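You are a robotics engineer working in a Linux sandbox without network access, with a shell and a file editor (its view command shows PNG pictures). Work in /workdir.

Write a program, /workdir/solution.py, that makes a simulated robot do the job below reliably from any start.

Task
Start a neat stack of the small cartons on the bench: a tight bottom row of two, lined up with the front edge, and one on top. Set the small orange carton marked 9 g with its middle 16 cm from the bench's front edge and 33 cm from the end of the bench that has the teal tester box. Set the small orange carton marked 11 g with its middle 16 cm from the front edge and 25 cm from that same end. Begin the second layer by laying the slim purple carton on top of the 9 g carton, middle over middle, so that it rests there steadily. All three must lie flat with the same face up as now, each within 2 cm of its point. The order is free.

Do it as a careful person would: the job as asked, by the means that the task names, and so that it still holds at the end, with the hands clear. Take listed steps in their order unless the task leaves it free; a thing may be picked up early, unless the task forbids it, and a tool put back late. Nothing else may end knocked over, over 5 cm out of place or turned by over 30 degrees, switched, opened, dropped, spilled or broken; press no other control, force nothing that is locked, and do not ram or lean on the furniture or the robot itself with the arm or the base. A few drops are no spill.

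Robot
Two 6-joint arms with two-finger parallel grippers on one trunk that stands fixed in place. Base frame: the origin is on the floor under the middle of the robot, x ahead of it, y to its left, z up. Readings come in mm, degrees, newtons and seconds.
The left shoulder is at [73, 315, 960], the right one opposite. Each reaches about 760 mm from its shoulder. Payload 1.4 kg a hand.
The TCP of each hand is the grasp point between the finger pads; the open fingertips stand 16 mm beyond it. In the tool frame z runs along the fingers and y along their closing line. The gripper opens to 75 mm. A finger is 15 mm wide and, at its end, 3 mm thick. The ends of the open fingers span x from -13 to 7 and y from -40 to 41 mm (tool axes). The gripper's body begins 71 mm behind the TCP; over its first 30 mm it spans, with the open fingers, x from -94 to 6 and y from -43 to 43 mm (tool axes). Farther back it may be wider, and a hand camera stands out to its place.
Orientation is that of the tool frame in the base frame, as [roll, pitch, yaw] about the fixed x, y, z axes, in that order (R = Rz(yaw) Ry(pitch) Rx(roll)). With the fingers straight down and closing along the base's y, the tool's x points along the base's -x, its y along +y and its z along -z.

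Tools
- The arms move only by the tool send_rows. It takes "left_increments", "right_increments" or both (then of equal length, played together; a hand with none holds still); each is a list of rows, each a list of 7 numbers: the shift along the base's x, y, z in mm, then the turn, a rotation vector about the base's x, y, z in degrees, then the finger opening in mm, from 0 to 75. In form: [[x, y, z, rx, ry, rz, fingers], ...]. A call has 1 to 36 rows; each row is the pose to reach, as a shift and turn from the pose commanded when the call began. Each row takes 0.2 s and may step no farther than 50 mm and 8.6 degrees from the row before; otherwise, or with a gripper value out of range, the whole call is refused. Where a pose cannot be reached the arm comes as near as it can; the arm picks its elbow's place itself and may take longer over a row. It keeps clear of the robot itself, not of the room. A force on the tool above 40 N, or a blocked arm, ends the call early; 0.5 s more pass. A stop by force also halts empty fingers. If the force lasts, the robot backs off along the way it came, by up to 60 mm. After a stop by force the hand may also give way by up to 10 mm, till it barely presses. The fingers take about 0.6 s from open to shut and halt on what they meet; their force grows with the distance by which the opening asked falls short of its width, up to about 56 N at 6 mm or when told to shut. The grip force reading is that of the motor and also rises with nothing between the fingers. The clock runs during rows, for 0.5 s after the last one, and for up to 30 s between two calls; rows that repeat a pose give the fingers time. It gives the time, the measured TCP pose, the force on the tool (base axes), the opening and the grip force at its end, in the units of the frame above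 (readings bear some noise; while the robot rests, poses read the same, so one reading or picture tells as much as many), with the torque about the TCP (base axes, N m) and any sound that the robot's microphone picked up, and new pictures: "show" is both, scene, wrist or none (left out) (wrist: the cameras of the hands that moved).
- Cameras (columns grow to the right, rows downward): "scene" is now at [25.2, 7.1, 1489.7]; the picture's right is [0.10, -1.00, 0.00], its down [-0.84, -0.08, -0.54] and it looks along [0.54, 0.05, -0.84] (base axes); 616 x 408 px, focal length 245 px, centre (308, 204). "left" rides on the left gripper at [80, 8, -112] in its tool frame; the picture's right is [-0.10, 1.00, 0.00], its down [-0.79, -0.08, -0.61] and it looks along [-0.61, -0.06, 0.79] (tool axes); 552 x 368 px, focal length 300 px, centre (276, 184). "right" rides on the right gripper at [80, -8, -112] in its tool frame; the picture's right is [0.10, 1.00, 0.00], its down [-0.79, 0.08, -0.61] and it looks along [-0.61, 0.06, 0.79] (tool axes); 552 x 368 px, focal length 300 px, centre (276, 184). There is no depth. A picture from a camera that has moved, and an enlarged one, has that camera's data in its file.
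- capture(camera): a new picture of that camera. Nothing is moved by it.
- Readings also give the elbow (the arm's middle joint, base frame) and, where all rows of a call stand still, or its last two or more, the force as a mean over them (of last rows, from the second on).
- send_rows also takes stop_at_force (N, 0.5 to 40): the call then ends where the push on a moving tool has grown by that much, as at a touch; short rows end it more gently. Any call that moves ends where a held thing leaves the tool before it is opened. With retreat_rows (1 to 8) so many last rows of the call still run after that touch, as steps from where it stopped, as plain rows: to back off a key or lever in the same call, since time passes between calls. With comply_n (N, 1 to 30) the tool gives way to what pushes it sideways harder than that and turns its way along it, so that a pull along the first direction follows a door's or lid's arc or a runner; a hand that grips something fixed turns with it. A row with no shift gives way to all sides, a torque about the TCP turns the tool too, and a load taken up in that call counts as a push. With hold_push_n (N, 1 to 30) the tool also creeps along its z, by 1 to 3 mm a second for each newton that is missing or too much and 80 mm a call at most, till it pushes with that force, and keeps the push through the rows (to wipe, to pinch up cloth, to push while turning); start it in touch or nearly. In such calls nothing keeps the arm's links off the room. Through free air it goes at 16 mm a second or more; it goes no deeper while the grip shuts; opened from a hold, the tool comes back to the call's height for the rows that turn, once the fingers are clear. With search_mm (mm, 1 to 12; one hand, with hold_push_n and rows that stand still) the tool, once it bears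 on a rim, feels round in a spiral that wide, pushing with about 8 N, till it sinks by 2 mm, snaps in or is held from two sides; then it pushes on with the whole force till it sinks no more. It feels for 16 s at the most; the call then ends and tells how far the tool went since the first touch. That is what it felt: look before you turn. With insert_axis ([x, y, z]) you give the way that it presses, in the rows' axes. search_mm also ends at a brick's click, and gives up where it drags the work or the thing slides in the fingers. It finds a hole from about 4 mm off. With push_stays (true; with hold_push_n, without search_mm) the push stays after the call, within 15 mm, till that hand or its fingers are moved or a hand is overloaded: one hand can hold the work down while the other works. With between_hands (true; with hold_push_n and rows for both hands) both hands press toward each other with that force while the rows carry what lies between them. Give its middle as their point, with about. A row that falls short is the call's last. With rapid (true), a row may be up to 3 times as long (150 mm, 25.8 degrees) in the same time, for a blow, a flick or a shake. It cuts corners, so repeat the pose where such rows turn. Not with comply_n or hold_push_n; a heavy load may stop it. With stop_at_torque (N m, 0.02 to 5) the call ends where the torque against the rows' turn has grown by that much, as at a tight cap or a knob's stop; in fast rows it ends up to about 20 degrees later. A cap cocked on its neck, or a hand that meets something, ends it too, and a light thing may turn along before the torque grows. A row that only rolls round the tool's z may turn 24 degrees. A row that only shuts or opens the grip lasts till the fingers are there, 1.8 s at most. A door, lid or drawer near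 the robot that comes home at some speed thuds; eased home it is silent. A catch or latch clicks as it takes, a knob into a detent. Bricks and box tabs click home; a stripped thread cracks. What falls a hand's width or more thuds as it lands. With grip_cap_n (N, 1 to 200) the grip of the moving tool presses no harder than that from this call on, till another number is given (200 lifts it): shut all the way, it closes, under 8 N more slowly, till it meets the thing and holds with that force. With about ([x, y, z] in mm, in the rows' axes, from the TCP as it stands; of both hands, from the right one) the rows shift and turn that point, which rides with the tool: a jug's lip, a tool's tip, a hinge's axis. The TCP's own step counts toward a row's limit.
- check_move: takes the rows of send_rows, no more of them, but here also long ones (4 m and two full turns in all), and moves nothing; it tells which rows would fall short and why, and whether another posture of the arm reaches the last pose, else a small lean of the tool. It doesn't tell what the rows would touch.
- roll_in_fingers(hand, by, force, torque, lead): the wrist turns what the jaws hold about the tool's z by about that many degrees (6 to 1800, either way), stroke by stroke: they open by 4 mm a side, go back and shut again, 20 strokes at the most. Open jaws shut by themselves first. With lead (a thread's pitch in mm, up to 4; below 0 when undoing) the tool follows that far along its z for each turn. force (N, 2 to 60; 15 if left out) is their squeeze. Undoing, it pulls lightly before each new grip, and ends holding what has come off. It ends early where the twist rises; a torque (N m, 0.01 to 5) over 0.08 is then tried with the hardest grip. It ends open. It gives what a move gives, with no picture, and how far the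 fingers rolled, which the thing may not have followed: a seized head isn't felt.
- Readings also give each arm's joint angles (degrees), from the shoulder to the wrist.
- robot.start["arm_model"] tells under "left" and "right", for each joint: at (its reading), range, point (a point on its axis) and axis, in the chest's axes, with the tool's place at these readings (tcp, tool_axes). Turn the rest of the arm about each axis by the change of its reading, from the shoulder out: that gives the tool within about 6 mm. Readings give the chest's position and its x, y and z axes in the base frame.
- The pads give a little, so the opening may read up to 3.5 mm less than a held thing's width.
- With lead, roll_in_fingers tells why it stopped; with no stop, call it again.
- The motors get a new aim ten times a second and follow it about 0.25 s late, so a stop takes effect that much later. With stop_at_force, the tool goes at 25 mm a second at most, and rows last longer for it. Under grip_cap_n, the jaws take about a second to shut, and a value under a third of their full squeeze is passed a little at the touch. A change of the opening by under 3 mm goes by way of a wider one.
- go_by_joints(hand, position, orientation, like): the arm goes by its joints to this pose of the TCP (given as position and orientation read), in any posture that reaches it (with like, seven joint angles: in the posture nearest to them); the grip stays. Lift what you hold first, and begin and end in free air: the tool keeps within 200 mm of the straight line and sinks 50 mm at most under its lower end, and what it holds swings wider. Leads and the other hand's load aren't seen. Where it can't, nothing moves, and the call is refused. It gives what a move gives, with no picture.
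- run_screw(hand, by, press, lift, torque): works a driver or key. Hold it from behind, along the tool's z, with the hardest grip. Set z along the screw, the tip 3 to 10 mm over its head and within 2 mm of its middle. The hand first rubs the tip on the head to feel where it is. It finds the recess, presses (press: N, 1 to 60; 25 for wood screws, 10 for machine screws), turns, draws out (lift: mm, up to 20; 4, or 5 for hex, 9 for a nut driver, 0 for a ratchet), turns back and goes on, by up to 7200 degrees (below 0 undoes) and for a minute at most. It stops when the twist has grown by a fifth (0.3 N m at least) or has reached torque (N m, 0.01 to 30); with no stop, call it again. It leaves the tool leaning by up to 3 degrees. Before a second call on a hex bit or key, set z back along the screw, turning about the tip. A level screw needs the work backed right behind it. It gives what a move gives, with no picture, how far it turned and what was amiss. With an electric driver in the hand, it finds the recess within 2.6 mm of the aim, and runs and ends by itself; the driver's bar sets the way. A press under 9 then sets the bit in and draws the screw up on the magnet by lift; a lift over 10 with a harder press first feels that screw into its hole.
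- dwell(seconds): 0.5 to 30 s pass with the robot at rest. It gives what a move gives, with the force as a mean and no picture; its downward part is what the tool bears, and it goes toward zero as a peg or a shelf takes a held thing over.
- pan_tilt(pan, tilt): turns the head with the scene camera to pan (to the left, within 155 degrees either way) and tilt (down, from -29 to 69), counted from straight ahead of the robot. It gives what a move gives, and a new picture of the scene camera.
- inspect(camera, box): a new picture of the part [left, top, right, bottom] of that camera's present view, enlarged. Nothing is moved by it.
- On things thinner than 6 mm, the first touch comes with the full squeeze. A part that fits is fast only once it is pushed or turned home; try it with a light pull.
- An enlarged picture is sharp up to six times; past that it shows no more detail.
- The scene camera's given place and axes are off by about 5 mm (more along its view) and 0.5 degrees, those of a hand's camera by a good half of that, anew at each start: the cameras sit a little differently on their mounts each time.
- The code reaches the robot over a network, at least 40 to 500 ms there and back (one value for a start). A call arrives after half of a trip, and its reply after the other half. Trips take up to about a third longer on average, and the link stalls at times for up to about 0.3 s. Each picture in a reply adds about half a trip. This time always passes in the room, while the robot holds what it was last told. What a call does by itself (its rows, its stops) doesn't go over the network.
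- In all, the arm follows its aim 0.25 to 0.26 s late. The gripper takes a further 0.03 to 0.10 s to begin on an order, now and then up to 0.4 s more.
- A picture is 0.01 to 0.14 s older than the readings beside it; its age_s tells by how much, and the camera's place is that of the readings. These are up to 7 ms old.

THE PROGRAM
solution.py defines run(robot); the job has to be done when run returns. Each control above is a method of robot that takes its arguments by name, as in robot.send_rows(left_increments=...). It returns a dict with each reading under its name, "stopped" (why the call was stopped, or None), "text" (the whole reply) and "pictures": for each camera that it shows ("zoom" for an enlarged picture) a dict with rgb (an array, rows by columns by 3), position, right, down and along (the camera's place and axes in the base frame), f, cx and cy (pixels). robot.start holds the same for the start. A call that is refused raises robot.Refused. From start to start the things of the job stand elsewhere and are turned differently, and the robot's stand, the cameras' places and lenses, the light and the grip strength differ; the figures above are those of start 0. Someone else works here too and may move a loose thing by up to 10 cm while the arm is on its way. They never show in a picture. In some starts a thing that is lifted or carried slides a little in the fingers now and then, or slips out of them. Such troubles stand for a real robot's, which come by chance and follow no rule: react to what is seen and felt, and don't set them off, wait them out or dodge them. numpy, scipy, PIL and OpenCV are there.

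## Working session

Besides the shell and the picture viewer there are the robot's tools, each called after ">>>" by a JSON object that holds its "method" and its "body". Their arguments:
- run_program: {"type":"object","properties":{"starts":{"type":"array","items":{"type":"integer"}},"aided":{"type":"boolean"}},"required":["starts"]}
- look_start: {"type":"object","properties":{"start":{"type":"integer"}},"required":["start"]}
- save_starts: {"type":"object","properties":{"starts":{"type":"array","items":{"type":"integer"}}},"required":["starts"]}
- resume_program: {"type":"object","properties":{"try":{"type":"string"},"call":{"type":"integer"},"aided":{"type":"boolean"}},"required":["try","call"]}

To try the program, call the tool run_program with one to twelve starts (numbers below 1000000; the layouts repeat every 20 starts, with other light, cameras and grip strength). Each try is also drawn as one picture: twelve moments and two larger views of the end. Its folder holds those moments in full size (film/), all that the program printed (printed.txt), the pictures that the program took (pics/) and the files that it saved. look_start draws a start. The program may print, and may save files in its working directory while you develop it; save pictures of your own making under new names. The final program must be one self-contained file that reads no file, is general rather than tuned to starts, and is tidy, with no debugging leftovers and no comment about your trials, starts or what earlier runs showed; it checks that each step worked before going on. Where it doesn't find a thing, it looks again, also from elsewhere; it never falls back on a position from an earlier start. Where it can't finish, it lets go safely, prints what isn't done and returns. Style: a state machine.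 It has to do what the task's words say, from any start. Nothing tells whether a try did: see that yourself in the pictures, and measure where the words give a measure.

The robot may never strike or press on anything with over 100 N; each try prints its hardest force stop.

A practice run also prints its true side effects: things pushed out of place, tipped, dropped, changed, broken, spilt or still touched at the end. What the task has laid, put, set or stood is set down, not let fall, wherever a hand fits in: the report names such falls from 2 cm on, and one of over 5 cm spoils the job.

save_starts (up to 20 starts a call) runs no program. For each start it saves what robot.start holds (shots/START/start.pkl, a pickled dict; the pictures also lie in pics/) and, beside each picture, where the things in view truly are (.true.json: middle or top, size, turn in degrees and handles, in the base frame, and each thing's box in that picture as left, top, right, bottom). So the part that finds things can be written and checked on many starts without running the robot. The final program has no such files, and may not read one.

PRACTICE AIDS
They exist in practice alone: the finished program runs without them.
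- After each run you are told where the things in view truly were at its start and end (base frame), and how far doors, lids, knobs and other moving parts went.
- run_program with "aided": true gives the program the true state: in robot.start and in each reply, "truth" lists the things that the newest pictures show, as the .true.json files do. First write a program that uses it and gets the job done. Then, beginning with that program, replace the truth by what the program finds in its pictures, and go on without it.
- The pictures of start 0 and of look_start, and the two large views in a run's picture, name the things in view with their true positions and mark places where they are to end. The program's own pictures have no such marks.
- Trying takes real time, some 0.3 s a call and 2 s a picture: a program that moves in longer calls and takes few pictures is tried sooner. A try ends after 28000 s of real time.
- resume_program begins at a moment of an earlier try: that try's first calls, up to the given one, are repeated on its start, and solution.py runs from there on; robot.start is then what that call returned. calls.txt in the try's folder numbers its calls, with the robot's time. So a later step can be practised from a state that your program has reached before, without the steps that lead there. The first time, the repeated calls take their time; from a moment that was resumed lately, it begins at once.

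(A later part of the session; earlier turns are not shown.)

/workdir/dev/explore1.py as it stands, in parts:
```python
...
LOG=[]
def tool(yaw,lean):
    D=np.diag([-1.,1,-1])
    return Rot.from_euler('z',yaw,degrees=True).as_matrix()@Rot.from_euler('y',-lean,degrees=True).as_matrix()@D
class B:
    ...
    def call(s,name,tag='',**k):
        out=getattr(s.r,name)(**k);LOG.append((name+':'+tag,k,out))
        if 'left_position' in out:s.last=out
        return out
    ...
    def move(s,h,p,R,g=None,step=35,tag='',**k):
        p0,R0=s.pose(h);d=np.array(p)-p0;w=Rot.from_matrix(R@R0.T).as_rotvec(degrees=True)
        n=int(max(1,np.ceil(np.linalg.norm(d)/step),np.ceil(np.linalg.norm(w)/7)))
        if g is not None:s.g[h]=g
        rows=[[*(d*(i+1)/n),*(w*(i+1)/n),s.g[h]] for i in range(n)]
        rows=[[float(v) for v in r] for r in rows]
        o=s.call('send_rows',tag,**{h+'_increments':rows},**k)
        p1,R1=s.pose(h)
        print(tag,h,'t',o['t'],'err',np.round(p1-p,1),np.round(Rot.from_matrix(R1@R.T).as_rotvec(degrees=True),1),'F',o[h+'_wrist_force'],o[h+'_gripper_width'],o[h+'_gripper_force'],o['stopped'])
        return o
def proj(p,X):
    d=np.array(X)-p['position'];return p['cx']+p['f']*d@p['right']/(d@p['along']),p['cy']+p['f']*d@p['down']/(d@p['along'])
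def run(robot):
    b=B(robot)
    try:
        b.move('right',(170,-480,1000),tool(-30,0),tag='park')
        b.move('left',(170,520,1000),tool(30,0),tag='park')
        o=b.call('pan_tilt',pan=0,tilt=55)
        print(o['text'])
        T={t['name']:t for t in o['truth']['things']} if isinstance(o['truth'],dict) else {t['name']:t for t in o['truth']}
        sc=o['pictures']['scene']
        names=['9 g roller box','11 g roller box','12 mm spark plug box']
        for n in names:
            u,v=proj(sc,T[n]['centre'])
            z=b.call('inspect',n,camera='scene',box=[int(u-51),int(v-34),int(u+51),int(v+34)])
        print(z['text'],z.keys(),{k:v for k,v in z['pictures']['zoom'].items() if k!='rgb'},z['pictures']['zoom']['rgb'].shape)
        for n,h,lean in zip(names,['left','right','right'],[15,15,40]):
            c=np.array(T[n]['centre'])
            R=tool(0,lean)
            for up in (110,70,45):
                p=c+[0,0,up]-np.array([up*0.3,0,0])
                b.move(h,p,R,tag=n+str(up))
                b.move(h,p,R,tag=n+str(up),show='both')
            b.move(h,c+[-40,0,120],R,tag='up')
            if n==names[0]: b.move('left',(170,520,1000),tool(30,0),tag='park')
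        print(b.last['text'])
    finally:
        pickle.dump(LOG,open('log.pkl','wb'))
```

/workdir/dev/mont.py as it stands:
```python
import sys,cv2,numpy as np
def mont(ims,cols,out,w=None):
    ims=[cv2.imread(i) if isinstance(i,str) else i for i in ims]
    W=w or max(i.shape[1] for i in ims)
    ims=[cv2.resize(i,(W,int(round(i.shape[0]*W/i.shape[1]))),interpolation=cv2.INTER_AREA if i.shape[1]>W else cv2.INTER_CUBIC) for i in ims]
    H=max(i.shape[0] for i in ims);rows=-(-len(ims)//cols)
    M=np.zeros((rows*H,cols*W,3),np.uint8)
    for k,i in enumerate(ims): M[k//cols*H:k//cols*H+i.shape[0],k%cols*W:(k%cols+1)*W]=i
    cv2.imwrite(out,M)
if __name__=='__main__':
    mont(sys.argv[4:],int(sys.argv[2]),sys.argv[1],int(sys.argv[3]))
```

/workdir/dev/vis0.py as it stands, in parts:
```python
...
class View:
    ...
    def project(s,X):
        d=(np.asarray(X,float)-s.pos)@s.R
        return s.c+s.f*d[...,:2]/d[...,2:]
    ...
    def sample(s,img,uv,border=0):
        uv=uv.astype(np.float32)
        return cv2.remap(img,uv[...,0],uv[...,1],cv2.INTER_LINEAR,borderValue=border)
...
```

View /tmp/a.png

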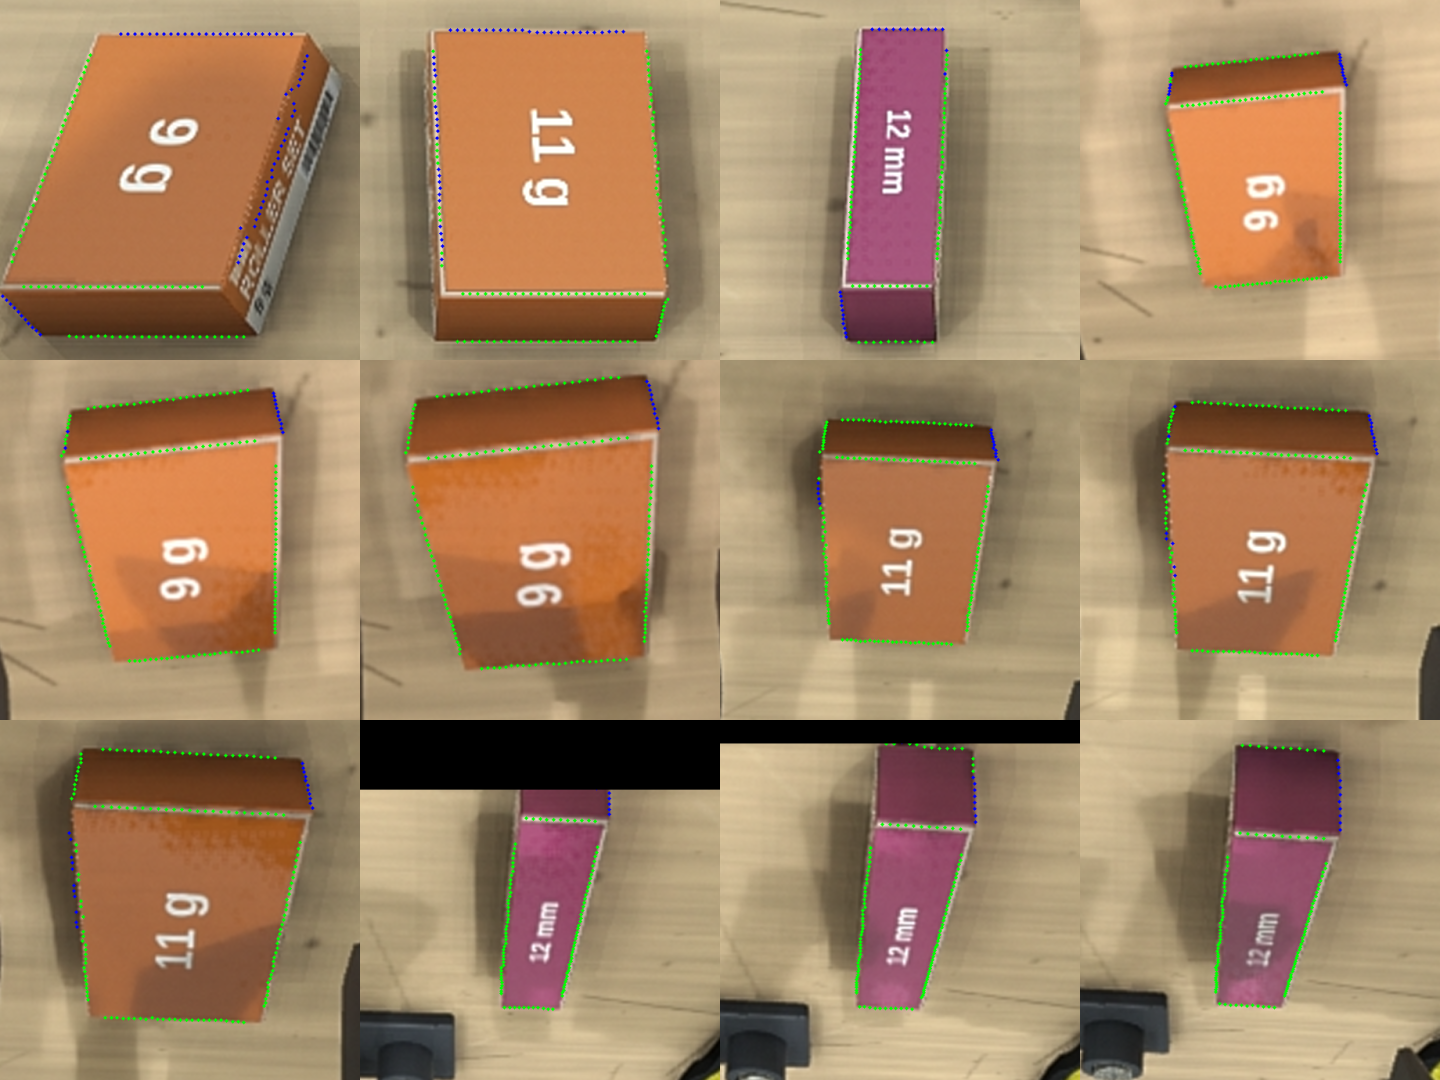

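```bash
cd /workdir; python3 - <<'EOF'
s=open('dev/explore1.py').read()
head=s[:s.index('def run(robot)')].replace("        print(tag,h,","        if 0:print(tag,h,")
body='''def run(robot):
    b=B(robot)
    try:
        b.move('right',(170,-480,1000),tool(-30,0),tag='park')
        b.move('left',(170,520,1000),tool(30,0),tag='park')
        o=b.call('pan_tilt','survey',pan=0,tilt=55)
        T={t['name']:t for t in o['truth']}
        sc=o['pictures']['scene']
        names=['9 g roller box','11 g roller box','12 mm spark plug box']
        def zoom(tag,X,k):
            u,v=proj(sc,X);w,h=308/k,204/k
            return b.call('inspect',tag,camera='scene',box=[int(u-w),int(v-h),int(u+w),int(v+h)])
        for n in names: zoom(n,T[n]['centre'],6)
        top=np.array(T['bench top']['top']);g9=top+[-240,-470,0];g11=top+[-240,-550,0]
        zoom('map',(g9+g11)/2,2.5)
        for h,n,g,yaw,lean in(('right',names[1],g11,90,25),('left',names[0],g9,-90,20)):
            c=np.array(T[n]['centre']);R=tool(0,20)
            b.move(h,c+[0,0,9]-R[:,2]*50,R,tag='pick '+n,show='wrist')
            b.move(h,c+[-30,0,80],R)
            R=tool(yaw,lean)
            b.move(h,g+[0,0,80],R)
            b.move(h,g+[0,0,55],R,g=50,tag='place '+h,show='wrist')
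            if h=='right':
                u,v=proj(sc,g+[0,-50,100]);b.call('inspect','hand',camera='scene',box=[int(u-77),int(v-51),int(u+77),int(v+51)])
            b.move(h,g+[0,0,100],R,g=75)
            b.move(h,(170,-480,1000) if h=='right' else (170,520,1000),tool(-30 if h=='right' else 30,0))
    finally:
        pickle.dump(LOG,open('log.pkl','wb'))
'''
open('dev/explore2.py','w').write(head+body)
import pickle
L=pickle.load(open('runs/002_start0/log.pkl','rb'));print(type(L[3][2]['truth']))
EOF
cp dev/explore2.py solution.py
```

```text
<class 'list'>
```

>>> {"method": "run_program", "body": {"starts": [1,3,5,7,8,13,14,17], "aided": true}}

```text
start 1: the program ran to its end; ended at 34 s after 20 calls; force stops 0; side effects: none; picture: runs/003_start1/film.png
truly, at the start (base frame, mm): 9 g roller box middle [490.0, 137.0, 811.0], turned 180.0 degrees; bench top top [750.0, 500.0, 800.0], turned 180.0 degrees; 11 g roller box middle [507.0, -173.0, 811.0], turned 180.0 degrees; 12 mm spark plug box middle [638.0, -127.0, 811.0], turned 180.0 degrees; plugs drawer middle [543.0, 500.0, 679.0], slid to 0.0 (shut 0.0, open 330.0); sundries drawer middle [543.0, 18.0, 679.0], slid to 0.0 (shut 0.0, open 330.0)
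truly, at the end (base frame, mm): 9 g roller box middle [499.0, 86.0, 811.0], turned -177.0 degrees; bench top top [750.0, 500.0, 800.0], turned 180.0 degrees; 11 g roller box middle [507.0, -173.0, 811.0], turned 180.0 degrees; 12 mm spark plug box middle [638.0, -127.0, 811.0], turned 180.0 degrees
truly, parts that move: plugs drawer slides from 0 (shut) to 330 (open) mm: 0 at the start, 0 to 0 on the way, 0 at the end; sundries drawer slides from 0 (shut) to 330 (open) mm: 0 at the start, 0 to 0 on the way, 0 at the end

start 3: the program ran to its end; ended at 40 s after 20 calls; force stops 0; side effects: none; picture: runs/003_start3/film.png
truly, at the start (base frame, mm): 9 g roller box middle [397.0, 228.0, 811.0], turned 180.0 degrees; bench top top [650.0, 450.0, 800.0], turned 180.0 degrees; 11 g roller box middle [401.0, -215.0, 811.0], turned 180.0 degrees; 12 mm spark plug box middle [519.0, -141.0, 811.0], turned 180.0 degrees; sundries drawer middle [443.0, -32.0, 679.0], slid to 0.0 (shut 0.0, open 330.0); indicator bulb middle [650.0, -140.0, 832.0], turned 180.0 degrees; indicator bulb middle [650.0, -175.0, 832.0], turned 180.0 degrees; blackened bulb middle [650.0, -210.0, 832.0], turned 180.0 degrees; bulb rack middle [650.0, -194.0, 812.0], turned 180.0 degrees; microfibre cloth middle [690.0, 189.0, 805.0]
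truly, at the end (base frame, mm): 9 g roller box middle [397.0, 228.0, 811.0], turned 180.0 degrees; bench top top [650.0, 450.0, 800.0], turned 180.0 degrees; 11 g roller box middle [401.0, -215.0, 811.0], turned 180.0 degrees; 12 mm spark plug box middle [519.0, -141.0, 811.0], turned 180.0 degrees; plugs drawer middle [443.0, 450.0, 679.0], slid to 0.0 (shut 0.0, open 330.0)
truly, parts that move: sundries drawer slides from 0 (shut) to 330 (open) mm: 0 at the start, 0 to 0 on the way, 0 at the end; plugs drawer slides from 0 (shut) to 330 (open) mm: 0 at the start, 0 to 0 on the way, 0 at the end

start 5: the program ran to its end; ended at 33 s after 20 calls; force stops 0; side effects: none; picture: runs/003_start5/film.png
truly, at the start (base frame, mm): 9 g roller box middle [456.0, 215.0, 811.0], turned 180.0 degrees; bench top top [700.0, 500.0, 800.0], turned 180.0 degrees; 11 g roller box middle [474.0, -150.0, 811.0], turned 180.0 degrees; 12 mm spark plug box middle [567.0, -58.0, 811.0], turned 180.0 degrees; plugs drawer middle [493.0, 500.0, 679.0], slid to 0.0 (shut 0.0, open 330.0); sundries drawer middle [493.0, 18.0, 679.0], slid to 0.0 (shut 0.0, open 330.0)
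truly, at the end (base frame, mm): 9 g roller box middle [456.0, 215.0, 811.0], turned 180.0 degrees; bench top top [700.0, 500.0, 800.0], turned 180.0 degrees; 11 g roller box middle [533.0, -121.0, 811.0], turned 178.0 degrees; 12 mm spark plug box middle [567.0, -58.0, 811.0], turned 180.0 degrees
truly, parts that move: plugs drawer slides from 0 (shut) to 330 (open) mm: 0 at the start, 0 to 0 on the way, 0 at the end; sundries drawer slides from 0 (shut) to 330 (open) mm: 0 at the start, 0 to 0 on the way, 0 at the end; tester power switch turns from -12 (shut) to 12 (open) degrees: -12 at the start, -12 to -12 on the way, -12 at the end

start 7: the program ran to its end; ended at 35 s after 20 calls; force stops 0; side effects: none; picture: runs/003_start7/film.png
truly, at the start (base frame, mm): 9 g roller box middle [371.0, 276.0, 811.0], turned 180.0 degrees; bench top top [650.0, 500.0, 800.0], turned 180.0 degrees; 11 g roller box middle [356.0, -112.0, 811.0], turned 180.0 degrees; 12 mm spark plug box middle [503.0, -21.0, 811.0], turned 180.0 degrees; sundries drawer middle [443.0, 18.0, 679.0], slid to 0.0 (shut 0.0, open 330.0); indicator bulb middle [650.0, -99.0, 832.0], turned 180.0 degrees; indicator bulb middle [650.0, -64.0, 832.0], turned 180.0 degrees; blackened bulb middle [650.0, -134.0, 832.0], turned 180.0 degrees; bulb rack middle [650.0, -118.0, 812.0], turned 180.0 degrees; plugs drawer middle [443.0, 500.0, 679.0], slid to 0.0 (shut 0.0, open 330.0)
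truly, at the end (base frame, mm): 9 g roller box middle [371.0, 276.0, 811.0], turned 180.0 degrees; bench top top [650.0, 500.0, 800.0], turned 180.0 degrees; 11 g roller box middle [356.0, -112.0, 811.0], turned 180.0 degrees; 12 mm spark plug box middle [503.0, -21.0, 811.0], turned 180.0 degrees; plugs drawer middle [443.0, 500.0, 679.0], slid to 0.0 (shut 0.0, open 330.0)
truly, parts that move: sundries drawer slides from 0 (shut) to 330 (open) mm: 0 at the start, 0 to 0 on the way, 0 at the end; plugs drawer slides from 0 (shut) to 330 (open) mm: 0 at the start, 0 to 0 on the way, 0 at the end

start 8: the program ran to its end; ended at 39 s after 20 calls; force stops 0; side effects: none; picture: runs/003_start8/film.png
truly, at the start (base frame, mm): 9 g roller box middle [512.0, 162.0, 811.0], turned 180.0 degrees; bench top top [750.0, 550.0, 800.0], turned 180.0 degrees; 11 g roller box middle [472.0, -103.0, 811.0], turned 180.0 degrees; 12 mm spark plug box middle [658.0, -81.0, 811.0], turned 180.0 degrees; sundries drawer middle [543.0, 68.0, 679.0], slid to 0.0 (shut 0.0, open 330.0); plugs drawer middle [543.0, 550.0, 679.0], slid to 0.0 (shut 0.0, open 330.0)
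truly, at the end (base frame, mm): 9 g roller box middle [512.0, 162.0, 811.0], turned 180.0 degrees; bench top top [750.0, 550.0, 800.0], turned 180.0 degrees; 11 g roller box middle [427.0, -157.0, 811.0], turned 180.0 degrees; 12 mm spark plug box middle [658.0, -81.0, 811.0], turned 180.0 degrees
truly, parts that move: sundries drawer slides from 0 (shut) to 330 (open) mm: 0 at the start, 0 to 0 on the way, 0 at the end; plugs drawer slides from 0 (shut) to 330 (open) mm: 0 at the start, 0 to 0 on the way, 0 at the end; tester power switch turns from -12 (shut) to 12 (open) degrees: -12 at the start, -12 to -12 on the way, -12 at the end

start 13: the program ran to its end; ended at 39 s after 20 calls; force stops 0; side effects: none; picture: runs/003_start13/film.png
truly, at the start (base frame, mm): 9 g roller box middle [399.0, 144.0, 811.0], turned 180.0 degrees; bench top top [650.0, 500.0, 800.0], turned 180.0 degrees; 11 g roller box middle [394.0, -239.0, 811.0], turned 180.0 degrees; 12 mm spark plug box middle [426.0, -184.0, 811.0], turned 180.0 degrees; sundries drawer middle [443.0, 18.0, 679.0], slid to 0.0 (shut 0.0, open 330.0); indicator bulb middle [650.0, -185.0, 832.0], turned 180.0 degrees; indicator bulb middle [650.0, -220.0, 832.0], turned 180.0 degrees; blackened bulb middle [650.0, -255.0, 832.0], turned 180.0 degrees; bulb rack middle [650.0, -239.0, 812.0], turned 180.0 degrees; microfibre cloth middle [690.0, 239.0, 805.0]
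truly, at the end (base frame, mm): 9 g roller box middle [399.0, 144.0, 811.0], turned 180.0 degrees; bench top top [650.0, 500.0, 800.0], turned 180.0 degrees; 11 g roller box middle [394.0, -239.0, 811.0], turned 180.0 degrees; 12 mm spark plug box middle [426.0, -184.0, 811.0], turned 180.0 degrees; plugs drawer middle [443.0, 500.0, 679.0], slid to 0.0 (shut 0.0, open 330.0)
truly, parts that move: sundries drawer slides from 0 (shut) to 330 (open) mm: 0 at the start, 0 to 0 on the way, 0 at the end; plugs drawer slides from 0 (shut) to 330 (open) mm: 0 at the start, 0 to 0 on the way, 0 at the end; tester power switch turns from -12 (shut) to 12 (open) degrees: -12 at the start, -12 to -12 on the way, -12 at the end

start 14: the program ran to its end; ended at 35 s after 20 calls; force stops 0; side effects: none; picture: runs/003_start14/film.png
truly, at the start (base frame, mm): 9 g roller box middle [492.0, 159.0, 811.0], turned 180.0 degrees; bench top top [750.0, 500.0, 800.0], turned 180.0 degrees; 11 g roller box middle [512.0, -140.0, 811.0], turned 180.0 degrees; 12 mm spark plug box middle [630.0, -6.0, 811.0], turned 180.0 degrees; plugs drawer middle [543.0, 500.0, 679.0], slid to 0.0 (shut 0.0, open 330.0); sundries drawer middle [543.0, 18.0, 679.0], slid to 0.0 (shut 0.0, open 330.0)
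truly, at the end (base frame, mm): 9 g roller box middle [492.0, 159.0, 811.0], turned 180.0 degrees; bench top top [750.0, 500.0, 800.0], turned 180.0 degrees; 11 g roller box middle [512.0, -140.0, 811.0], turned 180.0 degrees; 12 mm spark plug box middle [630.0, -6.0, 811.0], turned 180.0 degrees
truly, parts that move: plugs drawer slides from 0 (shut) to 330 (open) mm: 0 at the start, 0 to 0 on the way, 0 at the end; sundries drawer slides from 0 (shut) to 330 (open) mm: 0 at the start, 0 to 0 on the way, 0 at the end

start 17: the program ran to its end; ended at 32 s after 20 calls; force stops 0; side effects: none; picture: runs/003_start17/film.png
truly, at the start (base frame, mm): 9 g roller box middle [436.0, 42.0, 811.0], turned 180.0 degrees; bench top top [700.0, 450.0, 800.0], turned 180.0 degrees; 11 g roller box middle [416.0, -298.0, 811.0], turned 180.0 degrees; 12 mm spark plug box middle [469.0, -234.0, 811.0], turned 180.0 degrees; plugs drawer middle [493.0, 450.0, 679.0], slid to 0.0 (shut 0.0, open 330.0); sundries drawer middle [493.0, -32.0, 679.0], slid to 0.0 (shut 0.0, open 330.0); 743 drive belt pack middle [712.0, 461.0, 811.0], turned -83.0 degrees
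truly, at the end (base frame, mm): 9 g roller box middle [436.0, 42.0, 811.0], turned 180.0 degrees; bench top top [700.0, 450.0, 800.0], turned 180.0 degrees; 11 g roller box middle [416.0, -298.0, 811.0], turned 180.0 degrees; 12 mm spark plug box middle [469.0, -234.0, 811.0], turned 180.0 degrees
truly, parts that move: plugs drawer slides from 0 (shut) to 330 (open) mm: 0 at the start, 0 to 0 on the way, 0 at the end; sundries drawer slides from 0 (shut) to 330 (open) mm: 0 at the start, 0 to 0 on the way, 0 at the end
```

```bash
cd /workdir/dev; cat > t2.py <<'EOF'
import pickle,sys
from mont import mont
ims=[]
for s in (1,13):
    LOG=pickle.load(open(f'../runs/003_start{s}/log.pkl','rb'))
    for name,k,o in LOG:
        if any(t in name for t in(':map',':place',':hand')):
            for c,p in o['pictures'].items(): ims.append(p['rgb'][...,::-1].copy())
mont(ims,4,'/tmp/a.png',480)
EOF
python3 t2.py
```

```text
(no output)
```

View /tmp/a.png

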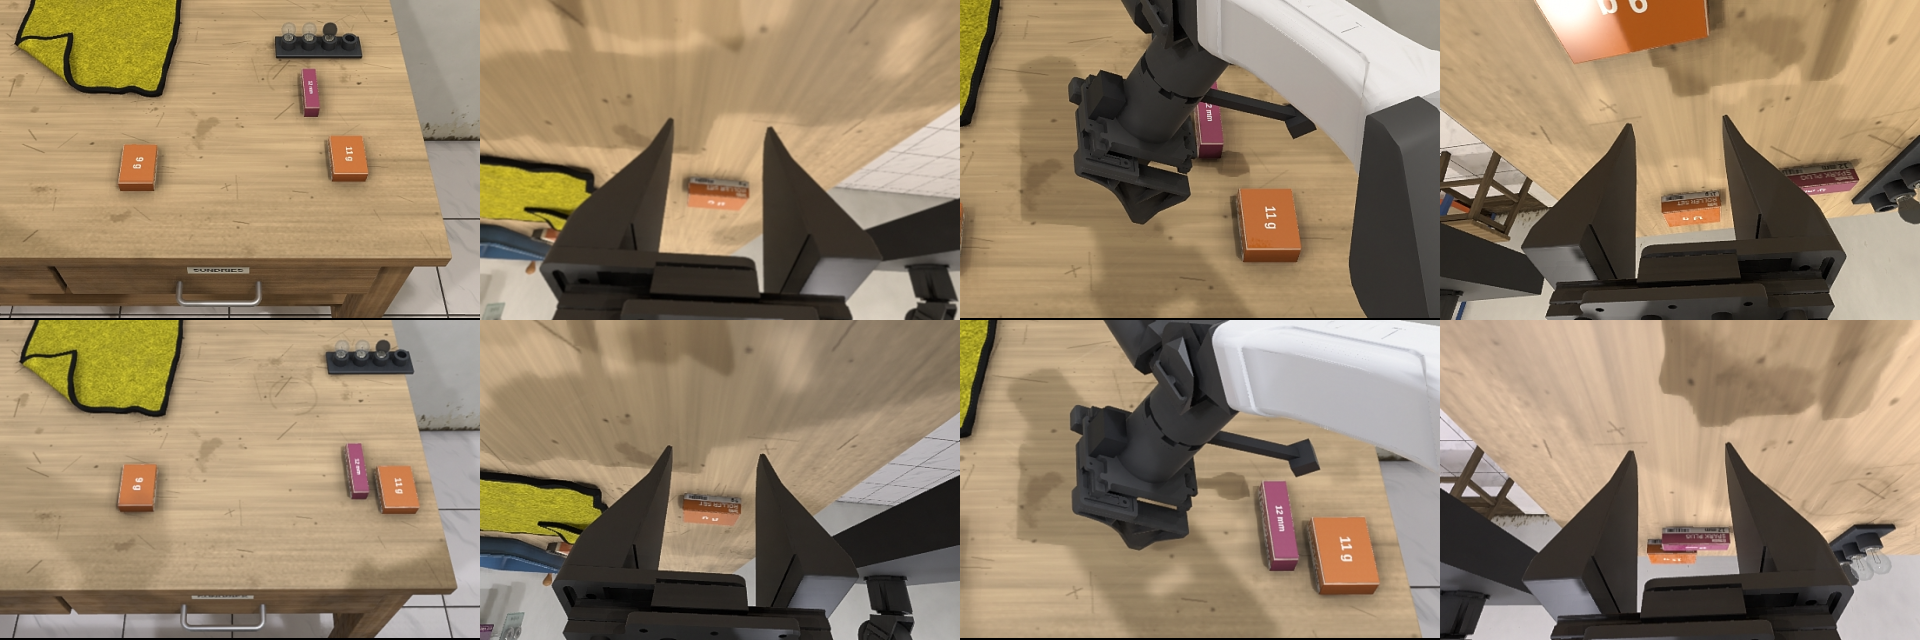

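```bash
cd /workdir/dev; cat > t3.py <<'EOF'
import pickle,sys
from vis0 import *
from mont import mont
def flat(v,X):
    uv=v.project(X);front=((X-v.pos)@v.R[:,2])>1
    wood=((np.abs(v.red)<.08)&(np.abs(v.blue)<.11)&(v.lum>3.9)).astype(np.float32)
    wood=cv2.erode(cv2.morphologyEx(wood,cv2.MORPH_CLOSE,np.ones((3,3))),np.ones((7,7)))
    m=(v.sample(wood,uv)>.99)&front;m=m.astype(np.float32)
    I=v.sample(v.lum,uv)
    g=lambda a,s:cv2.GaussianBlur(a*m,(0,0),s)/(cv2.GaussianBlur(m,(0,0),s)+1e-4)
    return (g(I,.8)-g(I,4))*m,m
ims=[]
for s in (1,13):
    LOG=pickle.load(open(f'../runs/003_start{s}/log.pkl','rb'))
    D={n.split(':')[-1]:o for n,k,o in LOG}
    top=np.array([t for t in D['survey']['truth'] if t['name']=='bench top'][0]['top'])
    c=top+[-240,-510,0];g=np.arange(-180,180)
    X=np.stack([*np.meshgrid(c[0]-g,c[1]-g,indexing='ij'),np.full((360,360),800.)],-1)
    for p in (D['map']['pictures']['zoom'],D['place right']['pictures']['right'],D['place left']['pictures']['left']):
        I,m=flat(View(p),X);ims.append(cv2.cvtColor(np.clip(128+I*2500,0,255).astype(np.uint8),cv2.COLOR_GRAY2BGR))
mont(ims,3,'/tmp/a.png',480)
EOF
python3 t3.py
```

```text
(no output)
```

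View /tmp/a.png

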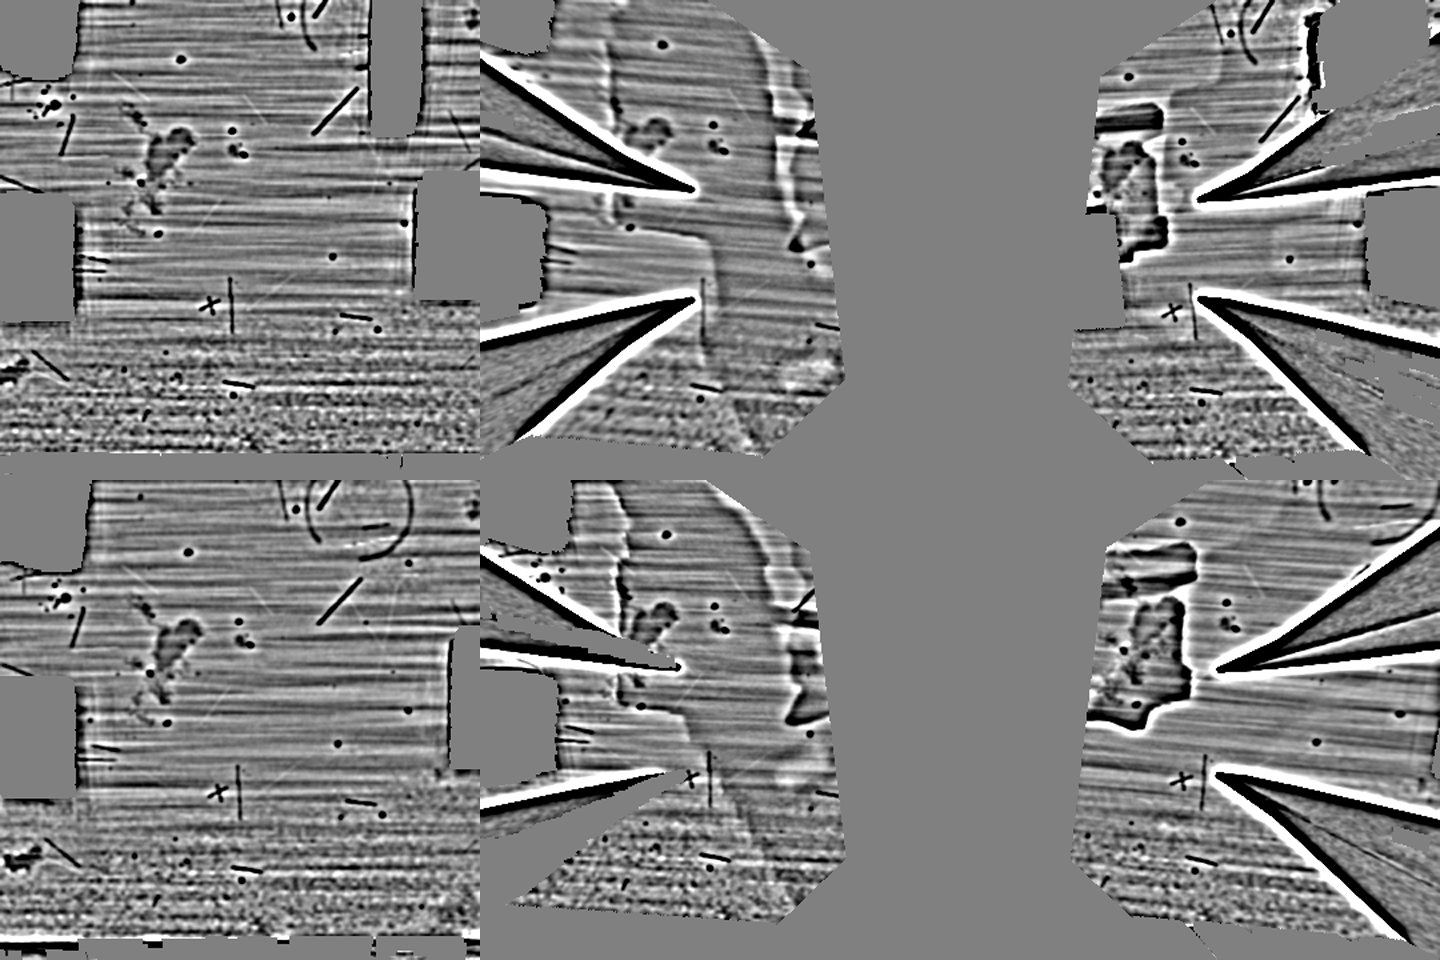

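```bash
cd /workdir/dev; cat > t4.py <<'EOF'
import pickle,sys
from vis0 import *
np.set_printoptions(precision=1,suppress=True,linewidth=200)
def toolview(o,h):
    v=View(o['pictures'][h]);R=Rot.from_euler('xyz',o[h+'_orientation'],degrees=True).as_matrix();p=np.array(o[h+'_position'])
    v.R=R.T@v.R;v.pos=R.T@(v.pos-p);return v
res={};tips=[]
for s in (1,3,5,7,8,13,14,17):
    LOG=pickle.load(open(f'../runs/003_start{s}/log.pkl','rb'));D={n.split(':')[-1]:o for n,k,o in LOG}
    for h,n in(('right','11 g roller box'),('left','9 g roller box')):
        out=[]
        for o in(D['pick '+n],D['place '+h]):
            v=toolview(o,h);ang=np.radians(np.arange(26,62,.1));ty=np.arange(-1,1,.002)
            d=np.stack([-np.sin(ang)[:,None]+0*ty,ty+0*ang[:,None],np.cos(ang)[:,None]+0*ty],-1)
            I=v.sample(v.lum,v.project(v.pos+d*100),5.5);r=v.sample(v.red,v.project(v.pos+d*100))
            m=cv2.morphologyEx(((I<np.median(v.lum[:120])-.55)&(r<.12)).astype(np.uint8),cv2.MORPH_OPEN,np.ones((3,3)))
            k,lab=cv2.connectedComponents(m[:200]);w=o[h+'_gripper_width'];rows={}
            for sg in(-1,1):
                j=np.searchsorted(ty,(sg*(w/2+6)-v.pos[1])/125);l=lab[130,j]
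                if l==0:continue
                ii,jj=np.nonzero(lab==l);i0=ii.min();rows[sg]=(i0,{i:(ty[jj[ii==i].min()],ty[jj[ii==i].max()]) for i in np.unique(ii)})
            out.append((w,rows,v.pos))
        (w0,r0,pos),(w1,r1,_)=out
        if len(r0)<2 or len(r1)<2:continue
        i0=r0[1][0];tips.append([np.degrees(ang[r0[-1][0]]),np.degrees(ang[r0[1][0]]),np.mean(r0[-1][1][r0[-1][0]+4])*150+pos[1],np.mean(r0[1][1][r0[1][0]+4])*150+pos[1]])
        for di in(4,20,40,60,80,100,120,140):
            try:
                a=[[r[sg][1][r[sg][0]+di] for sg in(-1,1)] for r in(r0,r1)]
            except KeyError:continue
            for nm,span in(('outer',[x[1][1]-x[0][0] for x in a]),('inner',[x[1][0]-x[0][1] for x in a])):
                res.setdefault((nm,di),[]).append([np.degrees(ang[i0+di]),span[0],span[1],w0,w1])
for k in sorted(res):
    a,s0,s1,w0,w1=np.median(res[k],0);dep=(w0-w1)/np.median([r[1]-r[2] for r in res[k]])
    if k[0]=='inner':dep2=w0/s0
    else: dep2=dep
    print(k,len(res[k]),'ang %.1f depth %.0f/%.0f x %.0f z %.0f y-w/2 %.1f'%(a,dep,dep2,80-dep2*np.sin(np.radians(a)),-112+dep2*np.cos(np.radians(a)),s0*dep/2-w0/2))
print(np.array(tips).T)
EOF
python3 t4.py
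```

```text
('inner', 4) 16 ang 30.7 depth 147/144 x 6 z 12 y-w/2 0.7
('inner', 20) 16 ang 32.3 depth 149/145 x 2 z 11 y-w/2 0.8
('inner', 40) 16 ang 34.3 depth 153/148 x -4 z 11 y-w/2 1.2
('inner', 60) 16 ang 36.3 depth 150/147 x -7 z 6 y-w/2 0.9
('inner', 80) 16 ang 38.3 depth 149/146 x -10 z 2 y-w/2 0.9
('inner', 100) 16 ang 40.3 depth 150/147 x -15 z 0 y-w/2 0.8
('inner', 120) 16 ang 42.3 depth 150/147 x -19 z -4 y-w/2 0.9
('inner', 140) 16 ang 44.3 depth 195/158 x -30 z 1 y-w/2 8.7
('outer', 4) 16 ang 30.7 depth 143/143 x 7 z 11 y-w/2 3.2
('outer', 20) 16 ang 32.3 depth 138/138 x 6 z 5 y-w/2 4.8
('outer', 40) 16 ang 34.3 depth 130/130 x 7 z -5 y-w/2 6.3
('outer', 60) 16 ang 36.3 depth 123/123 x 7 z -13 y-w/2 7.3
('outer', 80) 16 ang 38.3 depth 118/118 x 7 z -19 y-w/2 10.1
('outer', 100) 16 ang 40.3 depth 139/139 x -10 z -6 y-w/2 24.4
('outer', 120) 16 ang 42.3 depth 167/167 x -33 z 12 y-w/2 44.6
('outer', 140) 16 ang 44.3 depth 115/115 x -0 z -30 y-w/2 24.2
[[ 29.5  28.9  31.7  30.5  29.7  30.7  30.6  31.5  29.9  29.1  31.1  30.3  30.8  30.4  29.8  30.4]
 [ 29.5  28.7  31.7  30.9  29.7  30.7  30.7  31.5  29.9  28.9  31.4  30.3  30.7  30.3  26.5  30.2]
 [-41.6 -41.4 -39.8 -40.9 -39.9  -0.8 -39.2 -39.6 -42.1 -42.5 -42.  -41.6 -42.7 -39.  -40.  -39.8]
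 [ 42.6  40.1  42.4  41.   42.5  -0.8  43.1  39.9  42.4  37.9  36.9  41.1  37.4  43.9  37.6  39.6]]
```

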